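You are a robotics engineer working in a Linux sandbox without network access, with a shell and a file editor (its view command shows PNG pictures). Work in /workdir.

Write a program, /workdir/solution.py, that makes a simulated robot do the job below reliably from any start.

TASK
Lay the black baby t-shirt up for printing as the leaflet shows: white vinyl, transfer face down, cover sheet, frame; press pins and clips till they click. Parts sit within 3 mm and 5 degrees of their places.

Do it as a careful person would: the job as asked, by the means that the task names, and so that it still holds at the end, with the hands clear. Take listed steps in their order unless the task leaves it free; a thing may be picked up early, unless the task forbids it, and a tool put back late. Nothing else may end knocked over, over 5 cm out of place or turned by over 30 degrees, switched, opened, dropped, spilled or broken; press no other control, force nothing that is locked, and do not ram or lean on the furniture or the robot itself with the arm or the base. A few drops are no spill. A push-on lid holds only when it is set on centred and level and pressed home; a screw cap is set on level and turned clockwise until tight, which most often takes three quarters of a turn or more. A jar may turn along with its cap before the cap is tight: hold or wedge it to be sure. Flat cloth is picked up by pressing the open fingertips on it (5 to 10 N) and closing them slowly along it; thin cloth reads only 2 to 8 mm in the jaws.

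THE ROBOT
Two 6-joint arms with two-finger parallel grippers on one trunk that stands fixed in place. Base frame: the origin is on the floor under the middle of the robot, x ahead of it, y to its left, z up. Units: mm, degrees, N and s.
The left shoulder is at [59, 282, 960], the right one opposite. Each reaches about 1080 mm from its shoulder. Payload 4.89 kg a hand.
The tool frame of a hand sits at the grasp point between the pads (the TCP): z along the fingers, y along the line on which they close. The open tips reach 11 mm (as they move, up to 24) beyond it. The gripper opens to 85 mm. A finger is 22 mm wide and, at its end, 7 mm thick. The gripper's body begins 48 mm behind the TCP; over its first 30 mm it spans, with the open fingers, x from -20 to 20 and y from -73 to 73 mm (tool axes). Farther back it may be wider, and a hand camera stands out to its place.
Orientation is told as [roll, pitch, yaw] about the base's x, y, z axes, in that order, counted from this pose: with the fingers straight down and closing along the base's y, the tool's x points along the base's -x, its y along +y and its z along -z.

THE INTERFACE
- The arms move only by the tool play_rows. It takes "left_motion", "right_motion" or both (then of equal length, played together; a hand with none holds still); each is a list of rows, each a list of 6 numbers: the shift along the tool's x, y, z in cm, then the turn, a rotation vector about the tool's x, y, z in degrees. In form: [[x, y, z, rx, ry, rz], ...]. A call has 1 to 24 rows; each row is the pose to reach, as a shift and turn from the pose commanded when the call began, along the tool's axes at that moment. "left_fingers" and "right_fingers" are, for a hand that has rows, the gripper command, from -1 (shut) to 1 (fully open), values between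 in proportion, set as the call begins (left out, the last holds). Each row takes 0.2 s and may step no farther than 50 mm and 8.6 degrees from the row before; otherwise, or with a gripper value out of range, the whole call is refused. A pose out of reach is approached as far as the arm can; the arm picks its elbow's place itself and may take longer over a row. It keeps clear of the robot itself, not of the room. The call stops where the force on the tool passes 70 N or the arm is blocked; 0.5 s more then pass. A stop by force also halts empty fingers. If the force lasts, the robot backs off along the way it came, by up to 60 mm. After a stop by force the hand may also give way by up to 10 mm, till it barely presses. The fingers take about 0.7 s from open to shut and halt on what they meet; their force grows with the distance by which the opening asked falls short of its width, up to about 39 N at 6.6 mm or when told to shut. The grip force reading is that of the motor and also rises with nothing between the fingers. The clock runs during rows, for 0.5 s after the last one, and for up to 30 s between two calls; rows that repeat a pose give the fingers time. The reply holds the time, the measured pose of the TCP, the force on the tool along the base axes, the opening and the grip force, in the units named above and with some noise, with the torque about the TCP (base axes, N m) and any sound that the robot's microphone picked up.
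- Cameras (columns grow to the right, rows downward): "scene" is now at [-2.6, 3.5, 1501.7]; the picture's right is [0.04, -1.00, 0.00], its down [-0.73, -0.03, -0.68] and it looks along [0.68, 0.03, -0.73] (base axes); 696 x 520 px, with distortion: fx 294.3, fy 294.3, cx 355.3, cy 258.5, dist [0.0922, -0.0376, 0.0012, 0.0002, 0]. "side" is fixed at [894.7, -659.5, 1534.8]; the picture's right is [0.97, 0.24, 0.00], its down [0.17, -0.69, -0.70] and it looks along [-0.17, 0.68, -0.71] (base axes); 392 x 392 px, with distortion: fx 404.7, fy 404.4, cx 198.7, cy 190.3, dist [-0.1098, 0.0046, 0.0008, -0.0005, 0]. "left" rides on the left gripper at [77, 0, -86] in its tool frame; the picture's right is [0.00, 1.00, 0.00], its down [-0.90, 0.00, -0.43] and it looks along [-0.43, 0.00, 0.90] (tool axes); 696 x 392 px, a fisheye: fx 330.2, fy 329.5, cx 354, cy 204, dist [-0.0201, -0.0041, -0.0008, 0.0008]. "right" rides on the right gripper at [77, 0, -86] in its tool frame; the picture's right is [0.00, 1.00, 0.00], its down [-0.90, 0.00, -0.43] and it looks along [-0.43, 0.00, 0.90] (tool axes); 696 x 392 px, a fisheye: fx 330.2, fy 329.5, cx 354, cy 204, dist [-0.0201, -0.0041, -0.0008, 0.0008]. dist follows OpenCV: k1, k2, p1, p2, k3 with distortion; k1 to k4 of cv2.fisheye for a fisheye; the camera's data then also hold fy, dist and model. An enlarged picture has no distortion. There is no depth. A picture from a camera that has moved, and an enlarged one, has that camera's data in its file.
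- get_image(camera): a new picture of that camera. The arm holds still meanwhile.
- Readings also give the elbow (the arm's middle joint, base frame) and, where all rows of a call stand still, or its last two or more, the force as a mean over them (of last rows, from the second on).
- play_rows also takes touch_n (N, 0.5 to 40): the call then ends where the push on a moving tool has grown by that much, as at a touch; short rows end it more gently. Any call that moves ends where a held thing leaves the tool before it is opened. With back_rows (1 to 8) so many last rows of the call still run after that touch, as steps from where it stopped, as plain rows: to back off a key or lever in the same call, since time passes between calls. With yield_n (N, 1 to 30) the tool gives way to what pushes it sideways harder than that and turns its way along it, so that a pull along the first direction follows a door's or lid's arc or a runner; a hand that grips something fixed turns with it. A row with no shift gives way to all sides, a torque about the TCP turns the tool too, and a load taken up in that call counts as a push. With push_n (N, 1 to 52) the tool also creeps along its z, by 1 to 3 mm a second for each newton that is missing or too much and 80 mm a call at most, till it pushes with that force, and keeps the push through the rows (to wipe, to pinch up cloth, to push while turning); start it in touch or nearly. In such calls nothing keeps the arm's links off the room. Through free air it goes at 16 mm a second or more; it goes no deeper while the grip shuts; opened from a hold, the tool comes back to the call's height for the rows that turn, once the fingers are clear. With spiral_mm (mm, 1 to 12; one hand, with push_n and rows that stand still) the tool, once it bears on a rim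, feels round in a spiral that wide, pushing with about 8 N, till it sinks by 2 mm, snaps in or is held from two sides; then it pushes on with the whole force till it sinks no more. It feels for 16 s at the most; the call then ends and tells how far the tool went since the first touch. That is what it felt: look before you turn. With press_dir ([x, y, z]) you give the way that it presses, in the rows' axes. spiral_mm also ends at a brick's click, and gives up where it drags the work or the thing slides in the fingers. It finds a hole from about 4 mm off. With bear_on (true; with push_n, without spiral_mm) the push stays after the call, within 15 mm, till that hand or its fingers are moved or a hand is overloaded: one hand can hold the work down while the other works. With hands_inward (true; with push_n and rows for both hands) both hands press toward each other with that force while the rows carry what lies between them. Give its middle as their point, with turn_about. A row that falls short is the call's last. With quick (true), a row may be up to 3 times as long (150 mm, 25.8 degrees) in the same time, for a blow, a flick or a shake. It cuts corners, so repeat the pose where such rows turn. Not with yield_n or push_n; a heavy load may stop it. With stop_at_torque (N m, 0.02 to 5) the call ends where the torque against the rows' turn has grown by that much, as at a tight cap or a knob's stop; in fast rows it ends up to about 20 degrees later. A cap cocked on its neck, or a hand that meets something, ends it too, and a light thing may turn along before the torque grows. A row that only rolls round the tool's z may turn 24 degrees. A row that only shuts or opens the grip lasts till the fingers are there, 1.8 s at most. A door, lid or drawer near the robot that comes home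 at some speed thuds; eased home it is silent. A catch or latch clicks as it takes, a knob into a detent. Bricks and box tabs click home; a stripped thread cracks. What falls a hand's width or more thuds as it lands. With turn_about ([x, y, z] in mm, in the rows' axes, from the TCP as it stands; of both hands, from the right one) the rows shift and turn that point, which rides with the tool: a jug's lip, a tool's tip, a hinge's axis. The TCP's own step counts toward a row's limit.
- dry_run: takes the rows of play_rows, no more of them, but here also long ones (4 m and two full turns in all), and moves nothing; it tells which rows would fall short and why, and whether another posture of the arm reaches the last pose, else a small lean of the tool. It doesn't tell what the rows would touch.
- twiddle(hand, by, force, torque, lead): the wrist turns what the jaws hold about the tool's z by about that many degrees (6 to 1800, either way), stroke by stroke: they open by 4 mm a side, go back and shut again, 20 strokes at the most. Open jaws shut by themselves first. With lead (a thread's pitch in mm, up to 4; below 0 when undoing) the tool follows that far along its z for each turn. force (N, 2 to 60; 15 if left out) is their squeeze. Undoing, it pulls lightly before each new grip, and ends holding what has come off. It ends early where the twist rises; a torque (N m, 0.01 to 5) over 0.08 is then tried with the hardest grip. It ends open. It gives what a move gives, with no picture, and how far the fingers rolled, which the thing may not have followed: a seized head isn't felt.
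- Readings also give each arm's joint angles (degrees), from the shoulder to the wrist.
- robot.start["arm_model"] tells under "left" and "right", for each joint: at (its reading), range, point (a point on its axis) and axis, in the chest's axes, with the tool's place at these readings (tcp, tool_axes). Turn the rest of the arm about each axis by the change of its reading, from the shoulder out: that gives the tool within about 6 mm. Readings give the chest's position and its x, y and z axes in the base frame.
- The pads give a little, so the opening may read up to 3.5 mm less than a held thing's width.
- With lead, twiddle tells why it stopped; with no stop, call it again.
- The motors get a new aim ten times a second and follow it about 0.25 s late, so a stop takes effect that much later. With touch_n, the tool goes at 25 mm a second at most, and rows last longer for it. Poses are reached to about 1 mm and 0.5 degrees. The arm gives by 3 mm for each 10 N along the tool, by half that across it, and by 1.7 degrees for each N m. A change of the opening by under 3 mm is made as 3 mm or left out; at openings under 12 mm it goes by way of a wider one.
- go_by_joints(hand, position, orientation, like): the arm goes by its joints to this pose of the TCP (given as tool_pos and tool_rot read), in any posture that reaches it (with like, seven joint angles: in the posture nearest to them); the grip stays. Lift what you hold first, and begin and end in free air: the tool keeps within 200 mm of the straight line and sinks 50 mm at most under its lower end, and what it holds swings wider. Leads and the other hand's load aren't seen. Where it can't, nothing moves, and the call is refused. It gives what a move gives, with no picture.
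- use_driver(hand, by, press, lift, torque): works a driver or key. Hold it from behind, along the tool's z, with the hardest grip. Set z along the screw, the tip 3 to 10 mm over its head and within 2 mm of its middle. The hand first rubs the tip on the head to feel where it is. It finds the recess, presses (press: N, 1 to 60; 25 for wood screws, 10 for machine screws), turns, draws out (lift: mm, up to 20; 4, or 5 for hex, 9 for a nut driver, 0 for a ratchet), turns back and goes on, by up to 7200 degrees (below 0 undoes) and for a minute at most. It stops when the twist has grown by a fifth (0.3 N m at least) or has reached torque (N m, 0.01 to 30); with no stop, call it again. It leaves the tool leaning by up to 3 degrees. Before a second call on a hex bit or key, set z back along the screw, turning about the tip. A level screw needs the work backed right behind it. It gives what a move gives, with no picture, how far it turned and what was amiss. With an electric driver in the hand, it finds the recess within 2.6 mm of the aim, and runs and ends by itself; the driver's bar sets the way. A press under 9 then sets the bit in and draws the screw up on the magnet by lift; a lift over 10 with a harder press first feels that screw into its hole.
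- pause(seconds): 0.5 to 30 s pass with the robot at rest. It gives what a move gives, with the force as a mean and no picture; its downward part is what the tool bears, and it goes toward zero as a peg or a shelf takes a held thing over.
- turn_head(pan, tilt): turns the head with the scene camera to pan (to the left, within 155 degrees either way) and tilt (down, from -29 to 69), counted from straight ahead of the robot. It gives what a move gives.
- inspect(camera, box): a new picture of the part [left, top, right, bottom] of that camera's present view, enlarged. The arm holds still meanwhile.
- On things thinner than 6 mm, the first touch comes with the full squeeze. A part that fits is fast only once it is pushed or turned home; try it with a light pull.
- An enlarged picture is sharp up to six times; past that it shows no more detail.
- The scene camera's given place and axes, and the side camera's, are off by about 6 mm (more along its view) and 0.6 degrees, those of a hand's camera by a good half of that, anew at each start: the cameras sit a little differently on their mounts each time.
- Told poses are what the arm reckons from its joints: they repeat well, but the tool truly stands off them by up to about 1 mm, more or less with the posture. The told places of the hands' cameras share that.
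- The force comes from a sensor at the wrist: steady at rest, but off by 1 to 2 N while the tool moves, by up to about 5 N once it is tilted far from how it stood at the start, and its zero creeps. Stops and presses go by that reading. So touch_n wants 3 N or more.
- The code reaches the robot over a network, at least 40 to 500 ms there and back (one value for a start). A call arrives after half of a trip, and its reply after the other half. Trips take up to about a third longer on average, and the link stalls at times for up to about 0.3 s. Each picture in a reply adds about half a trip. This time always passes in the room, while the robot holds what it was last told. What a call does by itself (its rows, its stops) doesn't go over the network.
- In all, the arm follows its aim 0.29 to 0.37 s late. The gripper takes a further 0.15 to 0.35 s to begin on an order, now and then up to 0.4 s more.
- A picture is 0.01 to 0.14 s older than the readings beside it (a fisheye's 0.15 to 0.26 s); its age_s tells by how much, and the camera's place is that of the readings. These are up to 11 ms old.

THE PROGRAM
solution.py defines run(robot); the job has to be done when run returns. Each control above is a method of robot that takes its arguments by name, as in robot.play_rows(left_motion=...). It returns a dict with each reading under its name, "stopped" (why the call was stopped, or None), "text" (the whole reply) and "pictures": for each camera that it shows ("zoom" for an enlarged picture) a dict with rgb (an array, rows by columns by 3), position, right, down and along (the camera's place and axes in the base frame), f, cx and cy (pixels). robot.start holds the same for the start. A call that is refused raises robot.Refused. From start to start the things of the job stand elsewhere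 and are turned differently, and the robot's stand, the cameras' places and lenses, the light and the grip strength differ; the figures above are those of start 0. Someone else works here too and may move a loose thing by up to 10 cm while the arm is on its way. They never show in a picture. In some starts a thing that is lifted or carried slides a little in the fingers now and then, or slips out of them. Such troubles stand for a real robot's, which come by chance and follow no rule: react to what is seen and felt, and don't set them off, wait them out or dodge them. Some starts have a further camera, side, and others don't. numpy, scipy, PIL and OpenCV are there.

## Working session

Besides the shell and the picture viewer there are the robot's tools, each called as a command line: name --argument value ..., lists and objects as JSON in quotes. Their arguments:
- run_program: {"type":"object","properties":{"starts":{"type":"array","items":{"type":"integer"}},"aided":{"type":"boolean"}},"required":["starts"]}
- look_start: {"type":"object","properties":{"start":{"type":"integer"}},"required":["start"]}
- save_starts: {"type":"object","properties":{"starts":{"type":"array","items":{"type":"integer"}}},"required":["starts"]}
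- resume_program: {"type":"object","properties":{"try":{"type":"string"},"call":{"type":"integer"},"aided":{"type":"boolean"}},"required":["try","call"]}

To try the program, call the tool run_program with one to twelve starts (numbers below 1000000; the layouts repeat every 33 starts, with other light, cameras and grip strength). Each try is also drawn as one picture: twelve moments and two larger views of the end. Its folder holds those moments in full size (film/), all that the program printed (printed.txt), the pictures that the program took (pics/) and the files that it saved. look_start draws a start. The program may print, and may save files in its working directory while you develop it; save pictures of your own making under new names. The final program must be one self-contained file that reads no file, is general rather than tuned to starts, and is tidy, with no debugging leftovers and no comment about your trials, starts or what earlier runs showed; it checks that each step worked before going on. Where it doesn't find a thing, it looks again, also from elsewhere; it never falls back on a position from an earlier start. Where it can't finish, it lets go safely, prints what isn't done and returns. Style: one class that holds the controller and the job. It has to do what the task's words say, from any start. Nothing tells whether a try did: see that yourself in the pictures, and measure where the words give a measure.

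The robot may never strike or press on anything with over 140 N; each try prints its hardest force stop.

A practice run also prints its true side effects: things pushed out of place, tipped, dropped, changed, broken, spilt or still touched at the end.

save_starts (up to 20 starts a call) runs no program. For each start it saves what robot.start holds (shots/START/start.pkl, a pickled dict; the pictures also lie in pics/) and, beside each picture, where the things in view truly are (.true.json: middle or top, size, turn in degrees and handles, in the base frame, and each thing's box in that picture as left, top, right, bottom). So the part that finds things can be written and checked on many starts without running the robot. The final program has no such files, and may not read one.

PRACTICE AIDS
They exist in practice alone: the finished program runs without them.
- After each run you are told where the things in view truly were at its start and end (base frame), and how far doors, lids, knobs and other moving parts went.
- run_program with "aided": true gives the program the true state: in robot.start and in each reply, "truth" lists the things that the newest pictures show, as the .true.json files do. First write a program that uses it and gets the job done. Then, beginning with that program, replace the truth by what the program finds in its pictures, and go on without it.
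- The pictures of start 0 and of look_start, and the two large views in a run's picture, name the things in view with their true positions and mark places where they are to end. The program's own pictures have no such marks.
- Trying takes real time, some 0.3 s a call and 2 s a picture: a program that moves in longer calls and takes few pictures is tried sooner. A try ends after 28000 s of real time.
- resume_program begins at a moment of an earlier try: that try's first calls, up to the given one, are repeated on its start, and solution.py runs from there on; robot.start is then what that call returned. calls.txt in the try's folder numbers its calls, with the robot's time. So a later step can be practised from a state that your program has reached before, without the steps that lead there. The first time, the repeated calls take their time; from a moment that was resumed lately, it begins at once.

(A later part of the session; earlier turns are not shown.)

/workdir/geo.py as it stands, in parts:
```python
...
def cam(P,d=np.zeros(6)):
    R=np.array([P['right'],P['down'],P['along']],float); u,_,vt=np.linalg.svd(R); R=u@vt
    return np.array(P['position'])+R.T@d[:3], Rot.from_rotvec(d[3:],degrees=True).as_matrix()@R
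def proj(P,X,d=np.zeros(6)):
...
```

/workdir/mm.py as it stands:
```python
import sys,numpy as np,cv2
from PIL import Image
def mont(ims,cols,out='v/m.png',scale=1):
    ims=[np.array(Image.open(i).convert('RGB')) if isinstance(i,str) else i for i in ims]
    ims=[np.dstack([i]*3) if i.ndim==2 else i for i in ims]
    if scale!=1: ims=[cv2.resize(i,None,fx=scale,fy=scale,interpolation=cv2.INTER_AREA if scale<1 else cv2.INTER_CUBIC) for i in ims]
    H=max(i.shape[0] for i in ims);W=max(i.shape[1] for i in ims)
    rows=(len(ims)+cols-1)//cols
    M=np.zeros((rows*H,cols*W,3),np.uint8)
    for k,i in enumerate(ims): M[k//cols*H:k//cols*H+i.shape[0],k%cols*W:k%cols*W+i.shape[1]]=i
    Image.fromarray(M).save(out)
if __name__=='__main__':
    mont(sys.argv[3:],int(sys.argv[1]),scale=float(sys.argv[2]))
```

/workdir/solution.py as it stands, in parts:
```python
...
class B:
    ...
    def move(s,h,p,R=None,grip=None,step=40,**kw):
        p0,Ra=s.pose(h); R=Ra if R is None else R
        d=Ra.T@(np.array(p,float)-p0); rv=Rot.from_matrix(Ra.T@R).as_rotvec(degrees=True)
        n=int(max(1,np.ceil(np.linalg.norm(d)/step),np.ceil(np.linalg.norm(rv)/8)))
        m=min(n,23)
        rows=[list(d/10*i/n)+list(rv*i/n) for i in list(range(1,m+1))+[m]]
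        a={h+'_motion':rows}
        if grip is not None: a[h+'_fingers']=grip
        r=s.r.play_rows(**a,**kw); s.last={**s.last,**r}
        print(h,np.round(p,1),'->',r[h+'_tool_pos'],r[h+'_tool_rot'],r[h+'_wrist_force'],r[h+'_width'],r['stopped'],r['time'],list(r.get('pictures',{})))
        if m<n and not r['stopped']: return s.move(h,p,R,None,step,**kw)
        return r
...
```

```bash
cd /workdir; mkdir -p src; cat > src/00_head.py <<'E'
"""Lay a baby t-shirt up on its printing platen, step by step as the leaflet shows.

Lengths are in mm and angles in degrees; a pose is a 4 x 4 matrix. The platen's own frame lies on
its top face midway between the two pin holes, with y toward the collar end. Each flat part's frame
lies on its underside, so that it coincides with the platen's in plan once the part is laid.
"""
import itertools

import cv2
import numpy as np
from scipy.spatial.transform import Rotation


class LayUp:
    """Controller and job."""

    # ---- The robot.
    HANDS = ("left", "right")
    SIDE = {"left": 1, "right": -1}
    DOWN = np.diag([-1.0, 1.0, -1.0, 1.0])
    LENS = np.array([[0, -0.9026, -0.4305, 77], [1, 0, 0, 0], [0, -0.4305, 0.9026, -86], [0, 0, 0, 1]])
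    UPPER_ARM, FOREARM, WRIST_ASIDE, WRIST_AHEAD, WRIST_TO_TCP = 425.0, 392.0, 134.0, 100.0, 242.0
    STRETCH_LIMIT, ROLL_LIMIT = 811.0, 168.0

    # ---- The workplace: boxes (x0, x1, y0, y1, z0, z1) about the middle of the work table's top.
    TABLE_HEIGHT = 720.0
    TABLE_HALF = (300.0, 349.0)
    CUPBOARD = [(-305, 320, 347, 1100, 147, 182), (-295, 320, 358, 1100, -720, 150)]
    NEIGHBOURS = [(5, 135, 385, 500, 180, 214), (165, 260, 405, 535, 180, 410),
                  (-85, 320, -1100, -349, -30, 22), (-20, 230, -620, -408, 20, 140),
                  (305, 400, -1100, 1100, -720, 900)]
    LEAFLET = dict(foot=166.0, y=(-322.0, 102.0), lean=20.0, length=310.0)

    # ---- The platen and the parts.
    PLATEN_HEIGHT = 22.0
    PLATEN = (-102, 102, -70, 106)
    PIN_HOLES = ((-73.0, 0.0), (73.0, 0.0))
    POSTS = ((-92.0, -43.0), (92.0, -43.0), (-92.0, 43.0), (92.0, 43.0))
    POST_TOP, PIN_TOP = 36.0, 36.0
    PIN_LENGTH, PIN_STUB = 47.0, 11.0
    CLIP_RADIUS, CLIP_HEIGHT = 8.0, 18.0
    # plates: (x0, x1, y0, y1); tabs: (x, y, turn, width, gauge, top); seat: height over the platen.
    FLAT = {
        "pad": dict(plates=[(-62, 62, -57, 95), (25, 51, 95, 106)], thick=5.0, body=5.0, holes=[],
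                    tabs=[(38, 104.5, 0, 26, 3.0, 24)], seat=0.0),
        "shirt": dict(plates=[(-62, 62, -57, 95), (-84, 84, -15, 15), (-18, 18, 95, 114)], thick=2.5,
                      body=12.0, holes=[(-73, 0, 4.7), (73, 0, 4.7)],
                      tabs=[(0, 112.75, 0, 36, 2.5, 30)], seat=5.0),
        "vinyl": dict(plates=[(-83, 83, -48, 48), (-59, -31, -68, -48)], thick=0.8, body=1.0,
                      holes=[(-73, 0, 4.7), (73, 0, 4.7)], tabs=[(-45, -67.4, 0, 28, 1.2, 19)], seat=17.0),
        "transfer": dict(plates=[(-83, 83, -48, 48), (-14, 14, -68, -48)], thick=0.8, body=1.0,
                         holes=[(-73, 0, 4.7), (73, 0, 4.7)], tabs=[(0, -67.4, 0, 28, 1.2, 19)], seat=18.0),
        "cover": dict(plates=[(-83, 83, -48, 48), (31, 59, -68, -48)], thick=0.8, body=1.0,
                      holes=[(-73, 0, 4.7), (73, 0, 4.7)], tabs=[(45, -67.4, 0, 28, 1.2, 19)], seat=19.0),
        "frame": dict(plates=[(-101, -80, -52, 52), (80, 101, -52, 52), (-80, 80, -52, -36), (-80, 80, 36, 52)],
                      thick=3.0, body=3.0, holes=[(x, y, 3.6) for x, y in POSTS],
                      tabs=[(-99.75, 0, 90, 30, 2.5, 24), (99.75, 0, 90, 30, 2.5, 24)], seat=21.5),
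    }
    BLOCK = (-40, 40, -18, 18, 0, 14)
    # Colours as log(red / green), log(blue / green) and log brightness, less those of the table.
    COLOURS = {"table": (0.0, 0.0, 0.0), "shade": (0.02, 0.0, -0.5), "red": (0.72, -0.04, -0.45),
               "shirt": (-0.17, 0.33, -1.25), "platen": (-0.18, 0.35, -0.5), "vinyl": (-0.33, 0.42, 0.15),
               "transfer": (-0.16, 0.29, 0.42), "cover": (0.23, -0.2, -0.48), "frame": (-0.68, 0.8, -0.6)}

    def __init__(self, robot):
        self.robot = robot
        self.state = dict(robot.start)
        self.lens_error = {hand: np.eye(4) for hand in self.HANDS}
        self.wood = {}
        self.platen = {}
        self.table = None
        self.furniture = None
        self.things = {}
        self.laid = []
        self.held = None
        self.heard = ""

E
cat > src/10_math.py <<'E'
    # ------------------------------------------------------------------ poses

    @staticmethod
    def pose(shift=(0, 0, 0), turn=(0, 0, 0)):
        """The pose with this position and rotation vector."""
        result = np.eye(4)
        result[:3, :3] = cv2.Rodrigues(np.radians(np.asarray(turn, float)))[0]
        result[:3, 3] = shift
        return result

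    @classmethod
    def level(cls, x, y, z, yaw=0.0):
        return cls.pose((x, y, z), (0, 0, yaw))

    @staticmethod
    def apply(pose, points):
        return np.asarray(points, float) @ pose[:3, :3].T + pose[:3, 3]

    @staticmethod
    def shifted(pose, shift):
        """The pose moved along the base axes."""
        result = pose.copy()
        result[:3, 3] += shift
        return result

    @classmethod
    def raised(cls, pose, height):
        return cls.shifted(pose, (0, 0, height))

    @staticmethod
    def twist(pose):
        """Position and rotation vector of a pose, as six numbers."""
        return np.r_[pose[:3, 3], Rotation.from_matrix(pose[:3, :3]).as_rotvec(degrees=True)]

    @staticmethod
    def yaw_of(pose):
        return np.degrees(np.arctan2(pose[1, 0] - pose[0, 1], pose[0, 0] + pose[1, 1]))

    @staticmethod
    def tilt_of(pose):
        return np.degrees(np.arccos(np.clip(pose[2, 2], -1, 1)))

    @classmethod
    def tool_pose(cls, tips, yaw, lean=0.0, roll=0.0, opening=0.0):
        """The tool pose with the fingertips at a point; lean > 0 lifts the camera's side."""
        result = cls.level(*tips, yaw) @ cls.pose(turn=(roll, lean, 0)) @ cls.DOWN
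        return result @ cls.pose((0, 0, -cls.tip_reach(opening)))

    @staticmethod
    def tip_reach(opening):
        """How far the fingertips stand beyond the TCP."""
        return np.sqrt(57.5 ** 2 - (opening / 2 - 5.7) ** 2) - 33.0

    @classmethod
    def blend(cls, start, end, long_way=False, step=12.0):
        """Poses from start (left out) to end; the yaw and the lean within it change evenly."""
        parts = []
        for pose in (start, end):
            upright = pose @ cls.DOWN
            yaw = cls.yaw_of(upright)
            parts.append((yaw, cls.twist(cls.level(0, 0, 0, -yaw) @ upright)[3:]))
        (yaw, lean), (end_yaw, end_lean) = parts
        turn = (end_yaw - yaw + 180) % 360 - 180
        if long_way:
            turn -= 360 * np.sign(turn)
        shift = end[:3, 3] - start[:3, 3]
        angle = abs(turn) + np.linalg.norm(end_lean - lean)
        count = int(max(1, np.ceil(np.linalg.norm(shift) / step), np.ceil(angle * 3 / step)))
        share = np.arange(1, count + 1)[:, None] / count
        turns = (Rotation.from_rotvec((yaw + turn * share) * [0, 0, 1], degrees=True)
                 * Rotation.from_rotvec(lean + (end_lean - lean) * share, degrees=True))
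        poses = np.tile(np.eye(4), (count, 1, 1))
        poses[:, :3, :3] = turns.as_matrix() @ cls.DOWN[:3, :3]
        poses[:, :3, 3] = start[:3, 3] + shift * share
        return poses

E
cat > src/20_body.py <<'E'
    # ------------------------------------------------------------------ the robot's body and the room

    def arm(self, hand, poses):
        """For tool poses: spare stretch, wrist roll, wrist bend and balls (x, y, z, r) along the links."""
        side = self.SIDE[hand]
        base = np.array([60.0, 420.0 * side, 960.0])
        along = poses[:, :3, 2]
        wrist = poses[:, :3, 3] - self.WRIST_TO_TCP * along
        to_wrist = wrist - base
        spread = np.maximum(np.hypot(to_wrist[:, 0], to_wrist[:, 1]), self.WRIST_ASIDE)
        pan = np.arctan2(to_wrist[:, 1], to_wrist[:, 0]) + side * np.arcsin(self.WRIST_ASIDE / spread)
        out = np.stack([np.cos(pan), np.sin(pan), 0 * pan], 1)
        across = np.cross([0, 0, 1.0], out)
        ahead = np.cross(along, across)
        bend = np.linalg.norm(ahead, axis=1)
        ahead /= np.maximum(bend, 1e-9)[:, None]
        knuckle = wrist - self.WRIST_AHEAD * ahead
        far, high = np.sum((knuckle - base) * out, 1), knuckle[:, 2] - base[2]
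        stretch = np.hypot(far, high)
        cosine = (self.UPPER_ARM ** 2 + stretch ** 2 - self.FOREARM ** 2) / (2 * self.UPPER_ARM * stretch)
        rise = np.arctan2(high, far) + np.arccos(np.clip(cosine, -1, 1))
        upper = self.UPPER_ARM * (np.cos(rise)[:, None] * out + np.sin(rise)[:, None] * [0, 0, 1])
        inward = -side * across
        links = [(base + 138 * inward + 0.5 * upper, base + 138 * inward + upper, 3, 58),
                 (base + 138 * inward + upper, base - 10 * inward + upper, 3, 62),
                 (base + 7 * inward + upper, knuckle - 127 * inward, 11, 42),
                 (knuckle - 147 * inward, knuckle, 5, 43),
                 (knuckle, wrist + 10 * ahead, 4, 42),
                 (wrist - 20 * along, wrist + 90 * along, 5, 41)]
        balls = np.stack([np.c_[a + (b - a) * share, np.full(len(a), radius)]
                          for a, b, count, radius in links for share in np.linspace(0, 1, count)], 1)
        roll = np.degrees(np.arctan2(-np.sum(poses[:, :3, 1] * ahead, 1), -np.sum(poses[:, :3, 0] * ahead, 1)))
        return self.STRETCH_LIMIT - stretch, roll, bend, balls

    def reach(self, hand, poses):
        """Spare stretch at each pose; below 0 where the arm can't take it."""
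        spare, roll, bend, _ = self.arm(hand, np.asarray(poses))
        return np.where((np.abs(roll) > self.ROLL_LIMIT) | (bend < 0.4) | (spare > 560), -100.0, spare)

    @classmethod
    def gripper(cls, opening):
        """Balls (x, y, z, r) that fill the gripper, in the tool frame."""
        half, tip = opening / 2, cls.tip_reach(opening)
        crank = np.array([57 + 5 * opening / 85, -65 - 24 * opening / 85])
        balls = []
        for s in (-1, 1):
            balls += [(x, s * (half + y), tip - 1, 1) for x in (-10, 0, 10) for y in (1, 6.5)]
            balls += [(x, s * (half + 3.8), tip - z, 3.8) for x in (-7.4, 0, 7.4) for z in range(4, 38, 5)]
            balls += [(x, s * (half + 8), tip - z, 4.5) for x in (-4, 4) for z in range(11, 40, 7)]
            balls += [(x, s * (half + y), tip - z, 8) for x in (-7, 7) for y, z in ((8, 44), (17, 48))]
            for share in np.linspace(0, 1, 5):
                y, z = np.array([half + 25.5, tip - 51]) * (1 - share) + crank * share
                balls += [(x, s * y, z, 8.5) for x in (-8, 8)]
                y, z = np.array([half + 7.5, tip - 54]) * (1 - share) + np.array([13, -72]) * share
                balls += [(x, s * y, z, 7.5) for x in (-12.5, 0, 12.5)]
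            balls += [(0, s * 20, -72, 23), (0, s * 45, -78, 12)]
        balls += [(0, 0, z, 39) for z in (-98, -116, -134)]
        balls += [(81, 0, -94, 22), (58, 0, -108, 9)]
        balls += [(-40, y, z, 15) for y in (-6, 6) for z in (-80, -98)]
        return np.array(balls, float)

    @staticmethod
    def solids(pose, boxes, rounding=0.0):
        """Rows of (turn 9, middle 3, half size 3, rounding in plan) for boxes given in a pose's frame."""
        boxes = np.asarray(boxes, float).reshape(-1, 3, 2)
        middles = boxes.mean(2) @ pose[:3, :3].T + pose[:3, 3]
        turns = np.tile(pose[:3, :3].ravel(), (len(boxes), 1))
        return np.c_[turns, middles, np.ptp(boxes, axis=2) / 2, np.full(len(boxes), rounding)]

    @classmethod
    def rod(cls, pose, x, y, radius, bottom, top):
        return cls.solids(pose, [(x - radius, x + radius, y - radius, y + radius, bottom, top)], radius)

    @staticmethod
    def gaps(balls, solids):
        """Distance from each ball (any leading shape) to the nearest solid."""
        flat = balls.reshape(-1, 4)
        nearest = np.full(len(flat), 200.0)
        low, high = flat[:, :3].min(0) - 100, flat[:, :3].max(0) + 100
        for row in solids:
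            turn, middle, half, rounding = row[:9].reshape(3, 3), row[9:12], row[12:15], row[15]
            extent = np.abs(turn) @ half
            if np.any(middle + extent < low) or np.any(middle - extent > high):
                continue
            q = np.abs((flat[:, :3] - middle) @ turn) - half
            qx, qy = q[:, 0] + rounding, q[:, 1] + rounding
            plan = np.hypot(np.maximum(qx, 0), np.maximum(qy, 0)) + np.minimum(np.maximum(qx, qy), 0) - rounding
            gap = np.hypot(np.maximum(plan, 0), np.maximum(q[:, 2], 0)) + np.minimum(np.maximum(plan, q[:, 2]), 0)
            nearest = np.minimum(nearest, gap - flat[:, 3])
        return nearest.reshape(balls.shape[:-1])

    @staticmethod
    def carried(poses, balls):
        """Balls given in the tool frame, at each of the poses."""
        points = np.einsum("nij,kj->nki", poses[:, :3, :3], balls[:, :3]) + poses[:, None, :3, 3]
        return np.dstack([points, np.tile(balls[:, 3], (len(poses), 1))])

    def set_table(self, table):
        """Places the furniture round the work table."""
        self.table = table
        leaf = self.LEAFLET
        foot = table @ self.pose((leaf["foot"], 0, 0), (0, leaf["lean"], 0))
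        self.furniture = np.vstack([self.solids(table, self.CUPBOARD + self.NEIGHBOURS),
                                    self.solids(foot, [(0, 150, *leaf["y"], 0, leaf["length"])])])

    @staticmethod
    def kind(name):
        return name.split()[0]

    def shape(self, name, pose):
        """The solids of one thing. A pin's or clip's frame has z along it, from its lower end."""
        kind = self.kind(name)
        if kind == "pin":
            return np.vstack([self.rod(pose, 0, 0, 4, 0, self.PIN_LENGTH),
                              self.rod(pose, 0, 0, 6.5, self.PIN_STUB, self.PIN_STUB + 5)])
        if kind == "clip":
            return self.rod(pose, 0, 0, self.CLIP_RADIUS, 0, self.CLIP_HEIGHT)
        if kind == "block":
            return self.solids(pose, [self.BLOCK])
        if kind == "platen":
            return np.vstack([self.solids(pose, [(*self.PLATEN, -self.PLATEN_HEIGHT, 0)])]
                             + [self.rod(pose, x, y, 4.5, 0, self.POST_TOP) for x, y in self.POSTS])
        part = self.FLAT[kind]
        heights = [part["body"]] + [part["thick"]] * 3
        rows = [self.solids(pose, [(*plate, 0, top) for plate, top in zip(part["plates"], heights)])]
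        for x, y, turn, width, gauge, top in part["tabs"]:
            rows.append(self.solids(pose @ self.level(x, y, 0, turn),
                                    [(-width / 2, width / 2, -gauge / 2, gauge / 2, 0, top)]))
        return np.vstack(rows)

    def clutter(self, *without):
        """The solids of everything on the table but the named things."""
        rows = [self.shape(name, pose) for name, pose in self.things.items() if name not in without]
        return np.vstack(rows + [np.zeros((0, 16))])

    def filling(self, name, step=7.0):
        """Small balls over the faces of a thing, in its own frame."""
        balls = []
        for row in self.shape(name, np.eye(4)):
            half, rounding = row[12:15], row[15]
            inner = half - [rounding, rounding, min(rounding, half[2])]
            grid = np.meshgrid(*[np.linspace(-h, h, int(np.ceil(2 * h / step)) + 1) for h in inner])
            points = np.stack(grid, -1).reshape(-1, 3) @ row[:9].reshape(3, 3).T + row[9:12]
            balls.append(np.c_[points, np.full(len(points), rounding)])
        return np.vstack(balls)

    def room(self, hand, poses, opening, clutter=None, load=None):
        """Least gap at each pose between arm, gripper or load and the room; below 0 if out of reach."""
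        poses = np.asarray(poses)
        result = np.where(self.reach(hand, poses) < 0, -100.0, 100.0)
        able = result > 0
        if self.furniture is None or not able.any():
            return result
        hand_balls = self.gripper(opening)
        balls = self.carried(poses[able], hand_balls if load is None else np.vstack([hand_balls, load]))
        links = self.arm(hand, poses[able])[3]
        top = self.table[2, 3]
        bulky = np.flatnonzero(hand_balls[:, 3] > 5)
        least = [self.gaps(balls, self.furniture).min(1) - 2,
                 self.gaps(links, self.furniture).min(1) - 6,
                 (links[..., 2] - links[..., 3]).min(1) - top - 70,
                 (balls[:, bulky, 2] - balls[:, bulky, 3]).min(1) - top - 4]
        if clutter is not None:
            least.append(self.gaps(balls, clutter).min(1))
        result[able] = np.min(least, axis=0)
        return result

E
cat > src/30_move.py <<'E'
    # ------------------------------------------------------------------ moving

    def tool(self, hand):
        """The measured pose of a hand."""
        result = np.eye(4)
        result[:3, :3] = Rotation.from_euler("xyz", self.state[hand + "_tool_rot"], degrees=True).as_matrix()
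        result[:3, 3] = self.state[hand + "_tool_pos"]
        return result @ self.DOWN

    def opening(self, hand):
        return max(self.state[hand + "_width"], 0.0)

    def force(self, hand):
        return np.array(self.state[hand + "_wrist_force"])

    def note(self, reply):
        self.state.update(reply)
        self.heard += " " + reply["text"]
        return reply

    def rows(self, hand, poses, opening=None, **options):
        """One call through these poses; returns why it stopped, if it did."""
        back = np.linalg.inv(self.tool(hand))
        rows = [(self.twist(back @ pose) * [0.1, 0.1, 0.1, 1, 1, 1]).tolist() for pose in poses]
        options[hand + "_motion"] = rows
        if opening is not None:
            options[hand + "_fingers"] = float(np.clip(opening / 42.5 - 1, -1, 1))
        return self.note(self.robot.play_rows(**options))["stopped"]

    def set_fingers(self, hand, opening):
        self.rows(hand, [self.tool(hand)], opening)
        return self.opening(hand)

    def follow(self, hand, path, opening=None):
        """Runs along a finely stepped path, easing in and out; returns why it stopped, if it did."""
        pieces = np.array_split(np.asarray(path), int(np.ceil(len(path) / 36)))
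        for piece in pieces:
            count = len(piece)
            picks = sorted({0, count - 1, max(count - 2, 0), *range(0, count, 2)})
            stopped = self.rows(hand, [piece[i] for i in picks] + [piece[-1]] * 2, opening)
            opening = None
            if stopped:
                return stopped
        return None

    def line(self, hand, goal, opening=None, step=12.0):
        return self.follow(hand, self.blend(self.tool(hand), goal, step=step), opening)

    def settle(self, hand, goal, within=0.5):
        """Comes to a nearby pose and corrects what the joints' friction leaves over."""
        for _ in range(4):
            error = self.twist(np.linalg.inv(self.tool(hand)) @ goal)
            aside = np.linalg.norm((goal[:3, 3] - self.tool(hand)[:3, 3]) * [1, 1, 0.5])
            if aside < within and np.linalg.norm(error[3:]) < 0.7 * within:
                return None
            stopped = self.line(hand, goal, step=6.0)
            if stopped:
                return stopped
            within *= 1.2
        return None

    def feel(self, hand, goal, force=4.0, step=1.5):
        """Creeps toward a pose till something is touched; returns why it stopped, if it did."""
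        path = self.blend(self.tool(hand), goal, step=step)
        for piece in np.array_split(path, int(np.ceil(len(path) / 22))):
            stopped = self.rows(hand, list(piece) + [piece[-1]], touch_n=force)
            if stopped:
                return stopped
        return None

    def load(self):
        """Balls that fill the held thing, in the tool frame."""
        if self.held is None:
            return None
        balls = self.filling(self.held["name"], 25.0)
        return np.c_[self.apply(self.held["pose"], balls[:, :3]), balls[:, 3]]

    def route(self, hand, start, goal, opening, load=None, without=()):
        """A free path between two poses that are clear of the table's things, or None."""
        clutter = self.clutter(*without)
        ends = self.room(hand, [start, goal], opening, clutter, load)
        if ends[1] < 0:
            return None
        need = min(6.0, ends[1] - 1.5, ends[0] - 1.5)

        def placed(position, turned):
            result = turned.copy()
            result[:3, 3] = position
            return result

        here, there = start[:3, 3], goal[:3, 3]
        high = max(here[2], there[2])
        middle = (here + there) / 2
        centre = middle if self.table is None else self.apply(self.table, (-130, 40 * self.SIDE[hand], 0))
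        hubs = [(*middle[:2], high), (*centre[:2], high), (*centre[:2], high + 70),
                (*((centre + middle) / 2)[:2], high + 30), (600, 200 * self.SIDE[hand], 1040)]
        plans = [[], [placed(there, start)], [placed(here, goal)]]
        plans += [[placed(hub, start), placed(hub, goal)] for hub in hubs]
        for hub in hubs[1:]:
            upright = [self.tool_pose(hub, self.yaw_of(pose @ self.DOWN)) for pose in (start, goal)]
            plans += [[placed(hub, upright[0]), placed(hub, upright[1])]] if load is None else []
        for stops, long_way in itertools.product(plans, (False, True)):
            poses = [start, *stops, goal]
            turns = [abs((self.yaw_of(b @ self.DOWN) - self.yaw_of(a @ self.DOWN) + 180) % 360 - 180)
                     for a, b in zip(poses, poses[1:])]
            path = np.concatenate([self.blend(a, b, long_way and i == np.argmax(turns))
                                   for i, (a, b) in enumerate(zip(poses, poses[1:]))])
            spare, roll, _, _ = self.arm(hand, path)
            if np.abs(np.diff(np.r_[self.arm(hand, start[None])[1], roll])).max() > 90 or spare.min() < -3:
                continue
            gap = self.room(hand, path, opening, clutter, load)
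            astray = np.cumprod(gap <= -100).astype(bool) & (ends[0] <= -100)
            if np.all((gap >= max(need, -20)) | astray):
                return path
        return None

    def travel(self, hand, goal, opening=None):
        """Takes a hand through free air to a pose, with the other out of its way."""
        other = self.HANDS[1 - self.HANDS.index(hand)]
        if goal[0, 3] > 480:
            self.park(other)
        mine = self.held if self.held and self.held["hand"] == hand else None
        wide = max(self.opening(hand), opening or 0.0)
        for _ in range(3):
            path = self.route(hand, self.tool(hand), goal, wide, self.load() if mine else None,
                              (mine["name"],) if mine else ())
            if path is None:
                raise RuntimeError(f"no free way for the {hand} hand")
            stopped = self.follow(hand, path, opening)
            if stopped and mine:
                return stopped
            if np.linalg.norm(self.tool(hand)[:3, 3] - goal[:3, 3]) < 4:
                return None
        raise RuntimeError(f"the {hand} hand does not get to its place")

    def park(self, hand):
        rest = self.tool_pose((420, 400 * self.SIDE[hand], 1040), 0)
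        if np.linalg.norm(self.tool(hand)[:3, 3] - rest[:3, 3]) > 20:
            self.travel(hand, rest)

E
cat > src/40_see.py <<'E'
    # ------------------------------------------------------------------ pictures

    def picture(self, hand, points=None):
        """An enlarged picture from a hand's camera that takes in these points, or its whole view."""
        box = [0, 0, 696, 392]
        if points is not None:
            lens = self.robot.start["pictures"][hand]
            rays = self.apply(np.linalg.inv(self.tool(hand) @ self.LENS @ self.lens_error[hand]), points)
            aside = np.maximum(np.hypot(rays[:, 0], rays[:, 1]), 1e-6)
            pixels = rays[:, :2] * (lens["f"] * np.arctan2(aside, rays[:, 2]) / aside)[:, None]
            pixels += [lens["cx"], lens["cy"]]
            middle = np.clip((pixels.min(0) + pixels.max(0)) / 2, [60, 20], [636, 372])
            half = max(np.abs(pixels - middle).max(), 58)
            wide = min(half, 348)
            middle[0] = np.clip(middle[0], wide, 696 - wide)
            high = min(half, middle[1], 392 - middle[1])
            box = [int(v) for v in (*(middle - [wide, high]), *(middle + [wide, high]))]
        shot = self.robot.inspect(camera=hand, box=box)["pictures"]["zoom"]
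        told = np.eye(4)
        told[:3, :3] = Rotation.from_matrix(np.array([shot["right"], shot["down"], shot["along"]]).T).as_matrix()
        told[:3, 3] = shot["position"]
        return dict(hand=hand, told=told, f=shot["f"], centre=np.array([shot["cx"], shot["cy"]]),
                    tones=self.tones(shot["rgb"]), tool=self.tool(hand), opening=self.opening(hand))

    @staticmethod
    def tones(rgb):
        logs = np.log(cv2.GaussianBlur(np.asarray(rgb, np.float32), (0, 0), 0.8) + 4)
        return np.dstack([logs[..., 0] - logs[..., 1], logs[..., 2] - logs[..., 1], logs.mean(2)])

    def camera(self, view):
        return view["told"] @ self.lens_error[view["hand"]]

    def project(self, view, points, camera=None):
        """Pixels and depths of points."""
        camera = self.camera(view) if camera is None else camera
        rays = (points - camera[:3, 3]) @ camera[:3, :3]
        depth = np.maximum(rays[..., 2], 1.0)
        return rays[..., :2] / depth[..., None] * view["f"] + view["centre"], depth

    def sample(self, view, points):
        """Tones at a 2-D array of points, and which of them the picture shows."""
        pixels = self.project(view, points)[0].astype(np.float32)
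        size = np.array(view["tones"].shape[1::-1])
        inside = np.all((pixels > 2) & (pixels < size - 3), axis=-1)
        pixels = np.clip(pixels, -9, 2000)
        tones = cv2.remap(view["tones"], pixels[..., 0], pixels[..., 1], cv2.INTER_LINEAR)
        if "fingers" not in view:
            view["fingers"] = self.finger_mask(view)
        hidden = cv2.remap(view["fingers"], pixels[..., 0], pixels[..., 1], cv2.INTER_NEAREST)
        return tones, inside & (hidden == 0)

    def finger_mask(self, view):
        """Where the hand's own gripper covers the picture."""
        mask = np.zeros(view["tones"].shape[:2], np.uint8)
        balls = self.gripper(view["opening"])
        balls = balls[(balls[:, 0] < 50) & (balls[:, 2] > -100)]
        camera = self.camera(view)
        ring = np.linspace(0, 2 * np.pi, 12, endpoint=False)
        for centre, radius in zip(self.apply(view["tool"], balls[:, :3]), balls[:, 3] + 1.8):
            ray = (centre - camera[:3, 3]) / np.linalg.norm(centre - camera[:3, 3])
            first = np.cross(ray, camera[:3, 0])
            first /= np.linalg.norm(first)
            rim = centre + radius * (np.outer(np.cos(ring), first) + np.outer(np.sin(ring), np.cross(ray, first)))
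            cv2.fillConvexPoly(mask, np.clip(self.project(view, rim)[0], -9000, 9000).astype(np.int32), 1)
        return mask

    @staticmethod
    def screened(eye, points, solids):
        """Which points lie behind one of the solids, seen from the eye."""
        result = np.zeros(points.shape[:-1], bool)
        for row in solids:
            turn, half = row[:9].reshape(3, 3), row[12:15]
            start = (eye - row[9:12]) @ turn
            way = (points - eye) @ turn + 1e-9
            near, far = (-half - start) / way, (half - start) / way
            enter, leave = np.minimum(near, far).max(-1), np.maximum(near, far).min(-1)
            result |= (enter < leave) & (enter < 0.995) & (leave > 0)
        return result

    def plan_view(self, views, middle, half, step, screens=()):
        """The pictures redrawn from above on a level plane: points, tones and what is seen."""
        xs, ys = (np.arange(-int(h / step), int(h / step) + 1) * step for h in np.broadcast_to(half, 2))
        grid = np.dstack([*np.meshgrid(xs, ys), np.zeros((len(ys), len(xs)))]) + middle
        tones = np.zeros(grid.shape, np.float32)
        best = np.zeros(grid.shape[:2])
        for view in views:
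            colours, seen = self.sample(view, grid)
            eye = self.camera(view)[:3, 3]
            seen &= ~self.screened(eye, grid, screens)
            worth = seen * view["f"] / np.linalg.norm(grid - eye, axis=2) ** 3
            better = worth > best
            tones[better] = (colours - self.wood_tone(view))[better]
            best = np.maximum(best, worth)
        return grid, tones, best > 0

    def wood_tone(self, view):
        """The table's tone in a picture, which stands for its light and colour cast."""
        if "wood" not in view:
            tones = view["tones"][::6, ::6].reshape(-1, 3)
            tone = np.array(self.wood.get(view["hand"], (0.25, -0.42, 4.8)))
            for width in (0.1, 0.05, 0.05) if view["hand"] in self.wood else (0.2, 0.12, 0.08, 0.05):
                near = np.linalg.norm(tones[:, :2] - tone[:2], axis=1) < width
                if near.mean() > 0.03:
                    tone = np.r_[np.median(tones[near, :2], axis=0), np.percentile(tones[near, 2], 60)]
            view["wood"] = tone
        return view["wood"]

    def coloured(self, tones, *names):
        """Where the nearest of the known colours is one of those named."""
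        known = np.array(list(self.COLOURS.values()), np.float32)
        distance = np.sum(((tones[..., None, :] - known) * np.float32([1, 1, 0.35])) ** 2, axis=-1)
        return np.isin(distance.argmin(-1), [list(self.COLOURS).index(name) for name in names])

    def match(self, grid, evidence, patches, yaws):
        """The level pose at which patches (weight, box), drawn in turn, agree best with the evidence."""
        step = grid[0, 1, 0] - grid[0, 0, 0]
        corners = [np.array([(x0, y0), (x1, y0), (x1, y1), (x0, y1)], float) for _, (x0, x1, y0, y1) in patches]
        pad = int(np.linalg.norm(np.vstack(corners), axis=1).max() / step) + 2
        padded = np.pad(evidence.astype(np.float32), pad)
        best = (-np.inf, None)
        for yaw in yaws:
            stencil = np.zeros((2 * pad + 1, 2 * pad + 1), np.float32)
            turn = self.level(0, 0, 0, yaw)[:2, :2]
            for (weight, _), points in zip(patches, corners):
                cv2.fillConvexPoly(stencil, np.round((points @ turn.T / step + pad) * 16).astype(np.int32),
                                   weight, shift=4)
            _, score, _, (column, row) = cv2.minMaxLoc(cv2.matchTemplate(padded, stencil, cv2.TM_CCORR))
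            score /= np.abs(stencil).sum()
            if score > best[0]:
                best = (score, self.level(*grid[row, column], yaw))
        return best

    @staticmethod
    def edges(plates=(), holes=(), bottom=0.0, top=0.0, step=2.5):
        """Points (x, y, z low, z high, outward x, outward y) on the outline of joined plates and holes."""
        points = []
        for x0, x1, y0, y1 in plates:
            xs = np.linspace(x0 + 1.2, x1 - 1.2, int((x1 - x0) / step) + 1)
            ys = np.linspace(y0 + 1.2, y1 - 1.2, int((y1 - y0) / step) + 1)
            points += [(x, y, 0, out) for x in xs for y, out in ((y0, -1), (y1, 1))]
            points += [(x, y, out, 0) for y in ys for x, out in ((x0, -1), (x1, 1))]
        points = [(x, y, nx, ny) for x, y, nx, ny in points
                  if not any(x0 < x + nx < x1 and y0 < y + ny < y1 for x0, x1, y0, y1 in plates)]
        ring = np.linspace(0, 2 * np.pi, 20, endpoint=False)
        points += [(x + r * np.cos(a), y + r * np.sin(a), -np.cos(a), -np.sin(a)) for x, y, r in holes for a in ring]
        return np.array([(x, y, bottom, top, nx, ny) for x, y, nx, ny in points], float)

    def outline(self, name):
        """The edges by which a thing's pose is measured."""
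        if name == "platen":
            marks = [box for s in (-1, 1) for y, t in ((-58.5, -1), (96.5, 1))
                     for box in ((*sorted((63.5 * s, 66.5 * s)), *sorted((y - 12 * t, y + 3 * t))),
                                 (*sorted((55 * s, 66.5 * s)), *sorted((y, y + 3 * t))))]
            return np.vstack([self.edges([self.PLATEN], bottom=-12.0, step=4.0),
                              self.edges(holes=[(x, y, 4.7) for x, y in self.PIN_HOLES]),
                              self.edges(marks, top=2.5, step=4.0)[:0]])
        part = self.FLAT[name]
        return self.edges(part["plates"], part["holes"], top=part["thick"])

    def trace(self, view, pose, edges, window, screens):
        """Seeks each edge point along its normal: own points, pixels found, their normals and strengths."""
        eye = self.camera(view)[:3, 3]
        own_eye = self.apply(np.linalg.inv(pose), eye)
        facing = np.sum((own_eye[:2] - edges[:, :2]) * edges[:, 4:6], axis=1) > 0
        own = np.c_[edges[:, :2], np.where(facing, edges[:, 2], edges[:, 3])]
        points = self.apply(pose, own)
        outward = edges[:, 4:6] @ pose[:3, :2].T
        along = np.cross(pose[:3, 2], outward)
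        pixel = np.median(np.linalg.norm(points - eye, axis=1)) / view["f"]
        step = max(0.6 * pixel, window / 30)
        offsets = np.arange(-int(window / step) - 3, int(window / step) + 4) * step
        strip = points[:, None] + offsets[None, :, None] * outward[:, None]
        samples = [self.sample(view, strip + side * along[:, None]) for side in (-0.5, 0, 0.5)]
        tones = np.mean([tones for tones, _ in samples], axis=0) * [1, 1, 0.5]
        seen = samples[1][1].all(1) & ~self.screened(eye, points, screens)
        slope = np.linalg.norm(tones[:, 3:] + tones[:, 2:-1] - tones[:, 1:-2] - tones[:, :-3], axis=2) / 2
        places = offsets[1:-2] + step / 2
        peak = (slope[:, 1:-1] >= slope[:, :-2]) & (slope[:, 1:-1] >= slope[:, 2:])
        worth = peak * np.sqrt(slope[:, 1:-1]) * np.exp(-0.7 * (places[1:-1] / window) ** 2)
        index, each = worth.argmax(1) + 1, np.arange(len(own))
        before, strength, after = slope[each, index - 1], slope[each, index], slope[each, index + 1]
        fine = np.clip(0.5 * (after - before) / np.maximum(2 * strength - before - after, 1e-6), -0.5, 0.5)
        found = points + (places[index] + fine * step)[:, None] * outward
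        pixels = self.project(view, found)[0]
        tangent = self.project(view, found + along)[0] - pixels
        normals = tangent[:, ::-1] * [1, -1] / np.maximum(np.linalg.norm(tangent, axis=1), 1e-9)[:, None]
        strength = np.clip((strength - 0.02) / 0.04, 0, 1) * peak.any(1)
        return own[seen], pixels[seen], normals[seen], strength[seen]

    def fit(self, views, edges, pose, doubt, windows=(5, 3, 1.5, 1), screens=(), calibrate=False):
        """Fits edges to pictures, from a pose with this doubt about each of its six freedoms.

        Returns the pose and the share of the edges in view that lie where it puts them. With
        calibrate, the error of the camera's mount is fitted too.
        """
        hand = views[0]["hand"]
        doubt = np.r_[doubt, [4, 4, 5, 0.4, 0.4, 0.4] if calibrate else []]
        first, change = pose, np.zeros(len(doubt))
        if calibrate:
            change[6:] = self.twist(self.lens_error[hand])
        share = 0.0
        for window in windows:
            traces = [self.trace(view, pose, edges, window, screens) for view in views]
            strength = np.concatenate([trace[3] for trace in traces])
            if strength.sum() < 12:
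                return pose, 0.0

            def misfit(values):
                placed, errors = first @ self.pose(values[:3], values[3:6]), []
                for view, (own, pixels, normals, _) in zip(views, traces):
                    camera = view["told"] @ self.pose(values[6:9], values[9:]) if calibrate else None
                    at, depth = self.project(view, self.apply(placed, own), camera)
                    errors.append(np.sum((at - pixels) * normals, axis=1) * depth / view["f"])
                return np.concatenate(errors)

            errors = misfit(change)
            slopes = np.stack([(misfit(change + 0.01 * unit) - errors) / 0.01 for unit in np.eye(len(doubt))], 1)
            move = np.zeros(len(doubt))
            for scale in np.geomspace(window / 2, max(window / 8, 0.2), 8):
                weight = strength / (1 + ((errors + slopes @ move) / scale) ** 2) ** 2
                normal = slopes.T @ (slopes * weight[:, None]) + np.diag(doubt ** -2.0)
                move = np.linalg.solve(normal, -slopes.T @ (weight * errors) - change / doubt ** 2)
            change += move
            pose = first @ self.pose(change[:3], change[3:6])
            if calibrate:
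                self.lens_error[hand] = self.pose(change[6:9], change[9:])
            pixel = max(np.linalg.norm(self.camera(v)[:3, 3] - pose[:3, 3]) / v["f"] for v in views)
            share = float(np.mean((np.abs(misfit(change)) < max(0.5, 0.8 * pixel)) & (strength > 0.3)))
        return pose, share

E
cat > build.sh <<'E'
#!/bin/bash
# usage: build.sh [dev tail]
cd /workdir; cat src/[0-8]*.py > core.py
if [ -n "$1" ]; then cat core.py devlib.py $1 > solution.py; else cat core.py src/9*.py > solution.py; fi
python3 -m py_compile solution.py
E
chmod +x build.sh; cat src/[0-8]*.py > core.py
cat > off.py <<'E'
from core import *
import pickle
from mm import mont
class Fake:
    def __init__(s,start): s.start=start
def job(s=0): return LayUp(Fake(pickle.load(open(f'shots/{s}/start.pkl','rb'))))
def oldview(l,opening=85):
    P=l['pic']; told=np.eye(4); told[:3,:3]=Rotation.from_matrix(np.array([P['right'],P['down'],P['along']]).T).as_matrix(); told[:3,3]=P['position']
    T=np.eye(4); T[:3,3],T[:3,:3]=l['pose']
    return dict(hand=l['h'],told=told,f=P['f'],centre=np.array([P['cx'],P['cy']]),tones=LayUp.tones(P['rgb']),tool=T,opening=opening,rgb=P['rgb'])
def draw(J,v,pose,edges,window=1.5,screens=(),im=None):
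    im=v['rgb'].copy() if im is None else im
    own,px,n,st=J.trace(v,pose,edges,window,screens); at,d=J.project(v,J.apply(pose,own))
    e=np.sum((at-px)*n,1)*d/v['f']
    for a,ee,s in zip(at,e,st): cv2.circle(im,tuple((a*16).astype(int)),16,(0,255,0) if abs(ee)<.5 and s>.3 else (255,0,255),-1,cv2.LINE_AA,4)
    return im
np.set_printoptions(suppress=True,precision=2,linewidth=150)
E
cat > t1.py <<'E'
from off import *
J=job()
for h in J.HANDS:
    sp,roll,b,balls=J.arm(h,J.tool(h)[None]); print(h,sp,roll,b,balls[0,[2,6,16]],J.state[h+'_joint angles'])
L=pickle.load(open('runs/004_start0/log.pkl','rb'))
v=oldview(L[0]); print(np.linalg.inv(v['tool'])@v['told']); print(np.linalg.inv(oldview(L[20])['tool'])@oldview(L[20])['told'])
E=J.outline('platen'); ims=[]
for h in J.HANDS:
    V=[oldview(l) for l in L if l['h']==h and l['tag']=='platen']
    T,sh=J.fit(V,E,J.level(732,50,742,-90),[10,10,5,.3,.3,3],(6,6,4,2,1,1),calibrate=True)
    print(h,J.twist(T)[:3],J.yaw_of(T),J.tilt_of(T),sh,J.twist(J.lens_error[h]))
    for v in V:
        T2,sh=J.fit([v],E,T,[3,3,3,1,1,1],(1.5,1)); print('   ',J.twist(np.linalg.inv(T)@T2),round(sh,2))
    for n,c,yaw,o in [('pad',(731,258),-9,24.5),('shirt',(980,287),-165,28.5),('vinyl',(789,-183),-85,-10),('transfer',(930,-172),-91,-10),('cover',(636,-187),79,-10),('frame',(925,63),-90,0)]:
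        V=[oldview(l) for l in L if l['h']==h and l['tag']=={'transfer':'card'}.get(n,n)]
        if not V: continue
        T0=J.level(*c,720,yaw)@J.pose((0,-o,0))
        for VV in ([V[0]],[V[1]],V):
            T2,sh=J.fit(VV,J.outline(n),T0,[5,5,5,2,2,3]); print('   ',n,J.twist(np.linalg.inv(T0)@T2),round(sh,2))
        ims.append(draw(J,V[0],T2,J.outline(n)))
pickle.dump(J.lens_error,open('le0.pkl','wb'))
mont(ims,3,scale=.75)
E
python3 t1.py
```

```text
left [294.57] [0.43] [1.] [[  99.29  281.77 1383.11   58.  ]
 [ 100.03  412.77 1383.11   42.  ]
 [ 474.67  410.64 1267.75   42.  ]] [0.3, 5.4, 0.0, 101.7, 106.9, 90.1, 0.4]
right [275.58] [-10.77] [1.] [[  46.92 -282.01 1384.8    58.  ]
 [  71.41 -410.7  1384.8    42.  ]
 [ 450.7  -338.55 1317.     42.  ]] [10.7, 1.7, 0.0, 98.2, 99.9, 89.9, 10.7]
[[ -0.    -0.9   -0.43  76.5 ]
 [  1.    -0.     0.    -0.5 ]
 [ -0.    -0.43   0.9  -84.9 ]
 [  0.     0.     0.     1.  ]]
[[ -0.    -0.9   -0.43  77.5 ]
 [  1.    -0.    -0.    -0.36]
 [  0.    -0.43   0.9  -86.5 ]
 [  0.     0.     0.     1.  ]]
left [730.59  50.76 743.61] -90.05565933139674 0.20481848919647394 0.8270223752151463 [ 4.69  0.4  -7.74  0.2  -0.38 -0.01]
    [-0.22  0.04 -0.07  0.14 -0.29 -0.  ] 0.88
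    [ 0.52 -0.04  0.01  0.17  0.16 -0.  ] 0.9
    [ 0.11  0.06 -0.26  0.11  0.29  0.04] 0.88
    [ 0.33 -0.15 -0.31  0.24 -0.08 -0.13] 0.87
    [-0.19 -0.07  0.13 -0.07 -0.25  0.01] 0.88
    [ 0.08  0.21 -0.08 -0.33 -0.28 -0.01] 0.89
    [-0.14  0.39 -0.33 -0.15 -0.35 -0.05] 0.92
    [-0.27 -0.19  0.08  0.12 -0.22  0.05] 0.88
    [ 0.13  0.01  0.68  0.15 -0.16 -0.15] 0.86
    [ 0.01 -0.06 -0.76  0.13 -0.33  0.12] 0.91
    pad [-1.52 -0.69 -0.21 -0.2  -2.29  0.43] 0.75
    pad [-1.57  0.14  0.33 -0.19 -1.68  0.33] 0.83
    pad [-1.43  0.15  0.85  0.14 -0.49  0.42] 0.77
    shirt [-1.03 -0.84 -1.39 -0.03  0.64 -0.23] 0.64
    shirt [ 0.53 -1.87 -3.22  2.14  1.29 -0.79] 0.63
    shirt [ 0.33 -0.91 -0.36 -0.68  0.72 -0.27] 0.6
    frame [-0.95 -1.16  0.87 -0.34 -0.31  0.19] 0.6
    frame [-0.56 -1.51  0.81 -0.07  0.19  0.24] 0.68
    frame [-0.73 -1.55  1.09 -0.02 -0.1   0.2 ] 0.66
right [732.56  50.23 741.58] -90.34871771379653 0.029547671931064015 0.8825065274151436 [-0.84  0.6  -1.62 -0.14  0.16  0.  ]
    [-0.02  0.1   0.01 -0.05 -0.06 -0.02] 0.88
    [-0.2  -0.18  0.09  0.02  0.02 -0.03] 0.9
    [ 0.1  -0.03 -0.09  0.16 -0.03  0.02] 0.86
    [-0.16 -0.28  0.43  0.01 -0.02 -0.04] 0.79
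    [ 0.39  0.03  0.19 -0.1  -0.    0.  ] 0.87
    [ 0.02  0.08 -0.04 -0.07  0.06  0.  ] 0.9
    [-0.01 -0.06  0.01 -0.03  0.06 -0.03] 0.92
    [-0.07  0.03  0.06 -0.05 -0.06  0.01] 0.88
    [ 0.22  0.09  0.19 -0.11  0.04 -0.02] 0.85
    [-0.04 -0.05 -0.01  0.07 -0.09 -0.01] 0.93
    vinyl [-0.32  0.54  0.3   0.31 -0.06 -0.82] 0.96
    vinyl [-0.08  0.41  0.48  0.07 -0.19 -0.86] 0.96
    vinyl [-0.21  0.51  0.2   0.23  0.04 -0.84] 0.96
    transfer [ 0.13  0.33  0.36  0.18 -0.07 -0.88] 0.99
    transfer [-0.07  0.3   0.36  0.15 -0.15 -0.9 ] 0.96
    transfer [ 0.02  0.29  0.46  0.13 -0.19 -0.92] 0.97
    cover [ 0.38 -0.37 -0.66  0.03  0.04 -0.74] 0.96
    cover [ 0.32 -0.42 -0.39 -0.07 -0.01 -0.78] 0.96
    cover [ 0.35 -0.38 -0.56 -0.02 -0.06 -0.75] 0.96
```

```bash
cd /workdir; cat > t2.py <<'E'
from off import *
from scipy.optimize import least_squares
J=job(); J.lens_error=pickle.load(open('le0.pkl','rb'))
L=pickle.load(open('runs/004_start0/log.pkl','rb'))
E=J.outline('platen')
for h in J.HANDS:
    V=[oldview(l) for l in L if l['h']==h and l['tag']=='platen']
    print(np.array([J.twist(np.linalg.inv(v['tool']@J.LENS)@v['told']) for v in V[:5]]))
    T,sh=J.fit(V,E,J.level(732,50,742,-90),[10,10,5,.3,.3,3],(3,2,1))
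    tr=[]
    for v in V:
        T2,sh=J.fit([v],E,T,[3,3,3,1,1,1],(1.5,1)); t=J.trace(v,T2,E,1,()); at,d=J.project(v,J.apply(T2,t[0])); e=np.sum((at-t[1])*t[2],1)*d/v['f']; k=(abs(e)<.4)&(t[3]>.3)
        tr.append([x[k] for x in t]); 
    print('per view rms',e[k].std())
    for mode in ([],[0],[0,1,2],[3,4,5,6],[0,1,2,3,4,5,6]):
        def res(x):
            ex=np.zeros(8); ex[mode]=x[12:]
            P=T@J.pose(x[:3],x[3:6]); out=[]
            for v,(own,px,n,st) in zip(V,tr):
                o=own.copy(); hole=np.hypot(abs(o[:,0])-73,o[:,1])<6
                o[:,0]+=np.where(hole,0,(abs(o[:,0])>101.9)*np.sign(o[:,0])*ex[3]); o[:,1]+=(o[:,1]>105.9)*ex[4]-(o[:,1]<-69.9)*ex[5]; o[:,0]+=hole*np.sign(o[:,0])*ex[6]
                w=dict(v,f=v['f']*(1+ex[0]/100),centre=v['centre']+ex[1:3]*v['f']/330)
                at,d=J.project(w,J.apply(P,o),v['told']@J.pose(x[6:9],x[9:12])); out.append(np.sum((at-px)*n,1)*d/v['f'])
            return np.concatenate(out)
        s=least_squares(res,np.zeros(12+len(mode))); print(h,mode,round(s.fun.std(),3),J.twist(T@J.pose(s.x[:3],s.x[3:6]))[:3],s.x[6:12],s.x[12:])
E
python3 t2.py
```

```text
[[-0.36 -0.24 -0.67 -0.08 -0.02  0.02]
 [ 0.26 -0.28 -0.86 -0.02 -0.02  0.04]
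 [ 0.56  0.22 -0.59  0.03 -0.06  0.02]
 [-0.09 -0.11 -0.82  0.    0.01 -0.  ]
 [-0.77  0.22 -0.5   0.04  0.04  0.05]]
per view rms 0.12257741403017441
left [] 0.235 [730.74  50.72 743.58] [ 4.36  0.87 -7.56  0.27 -0.47  0.53] []
left [0] 0.231 [730.75  50.73 743.47] [ 4.39  0.99 -8.33  0.3  -0.48  0.53] [0.38]
left [0, 1, 2] 0.229 [730.76  50.73 743.54] [ 4.41  0.92 -7.93  0.37 -0.4   0.52] [ 0.25  0.47 -0.54]
left [3, 4, 5, 6] 0.229 [730.55  50.74 743.56] [ 4.34  1.03 -8.25  0.27 -0.47  0.53] [0.31 0.38 0.01 0.11]
left [0, 1, 2, 3, 4, 5, 6] 0.225 [730.64  50.72 743.53] [ 4.39  0.91 -7.98  0.34 -0.39  0.52] [ 0.26  0.52 -0.32  0.02  0.06 -0.16 -0.11]
[[-0.5  -0.02  1.21 -0.03  0.06  0.03]
 [-0.32 -0.34  0.83 -0.06 -0.03  0.05]
 [-0.41 -0.3   0.6   0.02 -0.06 -0.  ]
 [-0.48 -0.09  0.81 -0.04 -0.01  0.03]
 [ 0.07  0.22  0.85 -0.04  0.02  0.02]]
per view rms 0.1142709450218374
right [] 0.163 [732.46  50.1  741.37] [-1.22  0.44 -1.41 -0.14  0.31 -0.26] []
right [0] 0.163 [732.45  50.1  741.4 ] [-1.23  0.41 -1.19 -0.15  0.32 -0.26] [-0.11]
right [0, 1, 2] 0.163 [732.45  50.1  741.43] [-1.23  0.39 -1.07 -0.13  0.32 -0.26] [-0.15  0.03 -0.16]
right [3, 4, 5, 6] 0.158 [732.34  50.1  741.37] [-1.26  0.46 -1.64 -0.15  0.32 -0.26] [ 0.12  0.16 -0.07 -0.06]
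right [0, 1, 2, 3, 4, 5, 6] 0.156 [732.23  50.12 741.51] [-1.33  0.6  -1.82 -0.1   0.35 -0.27] [-0.51  0.06 -0.63  0.68  0.75  0.31  0.37]
```

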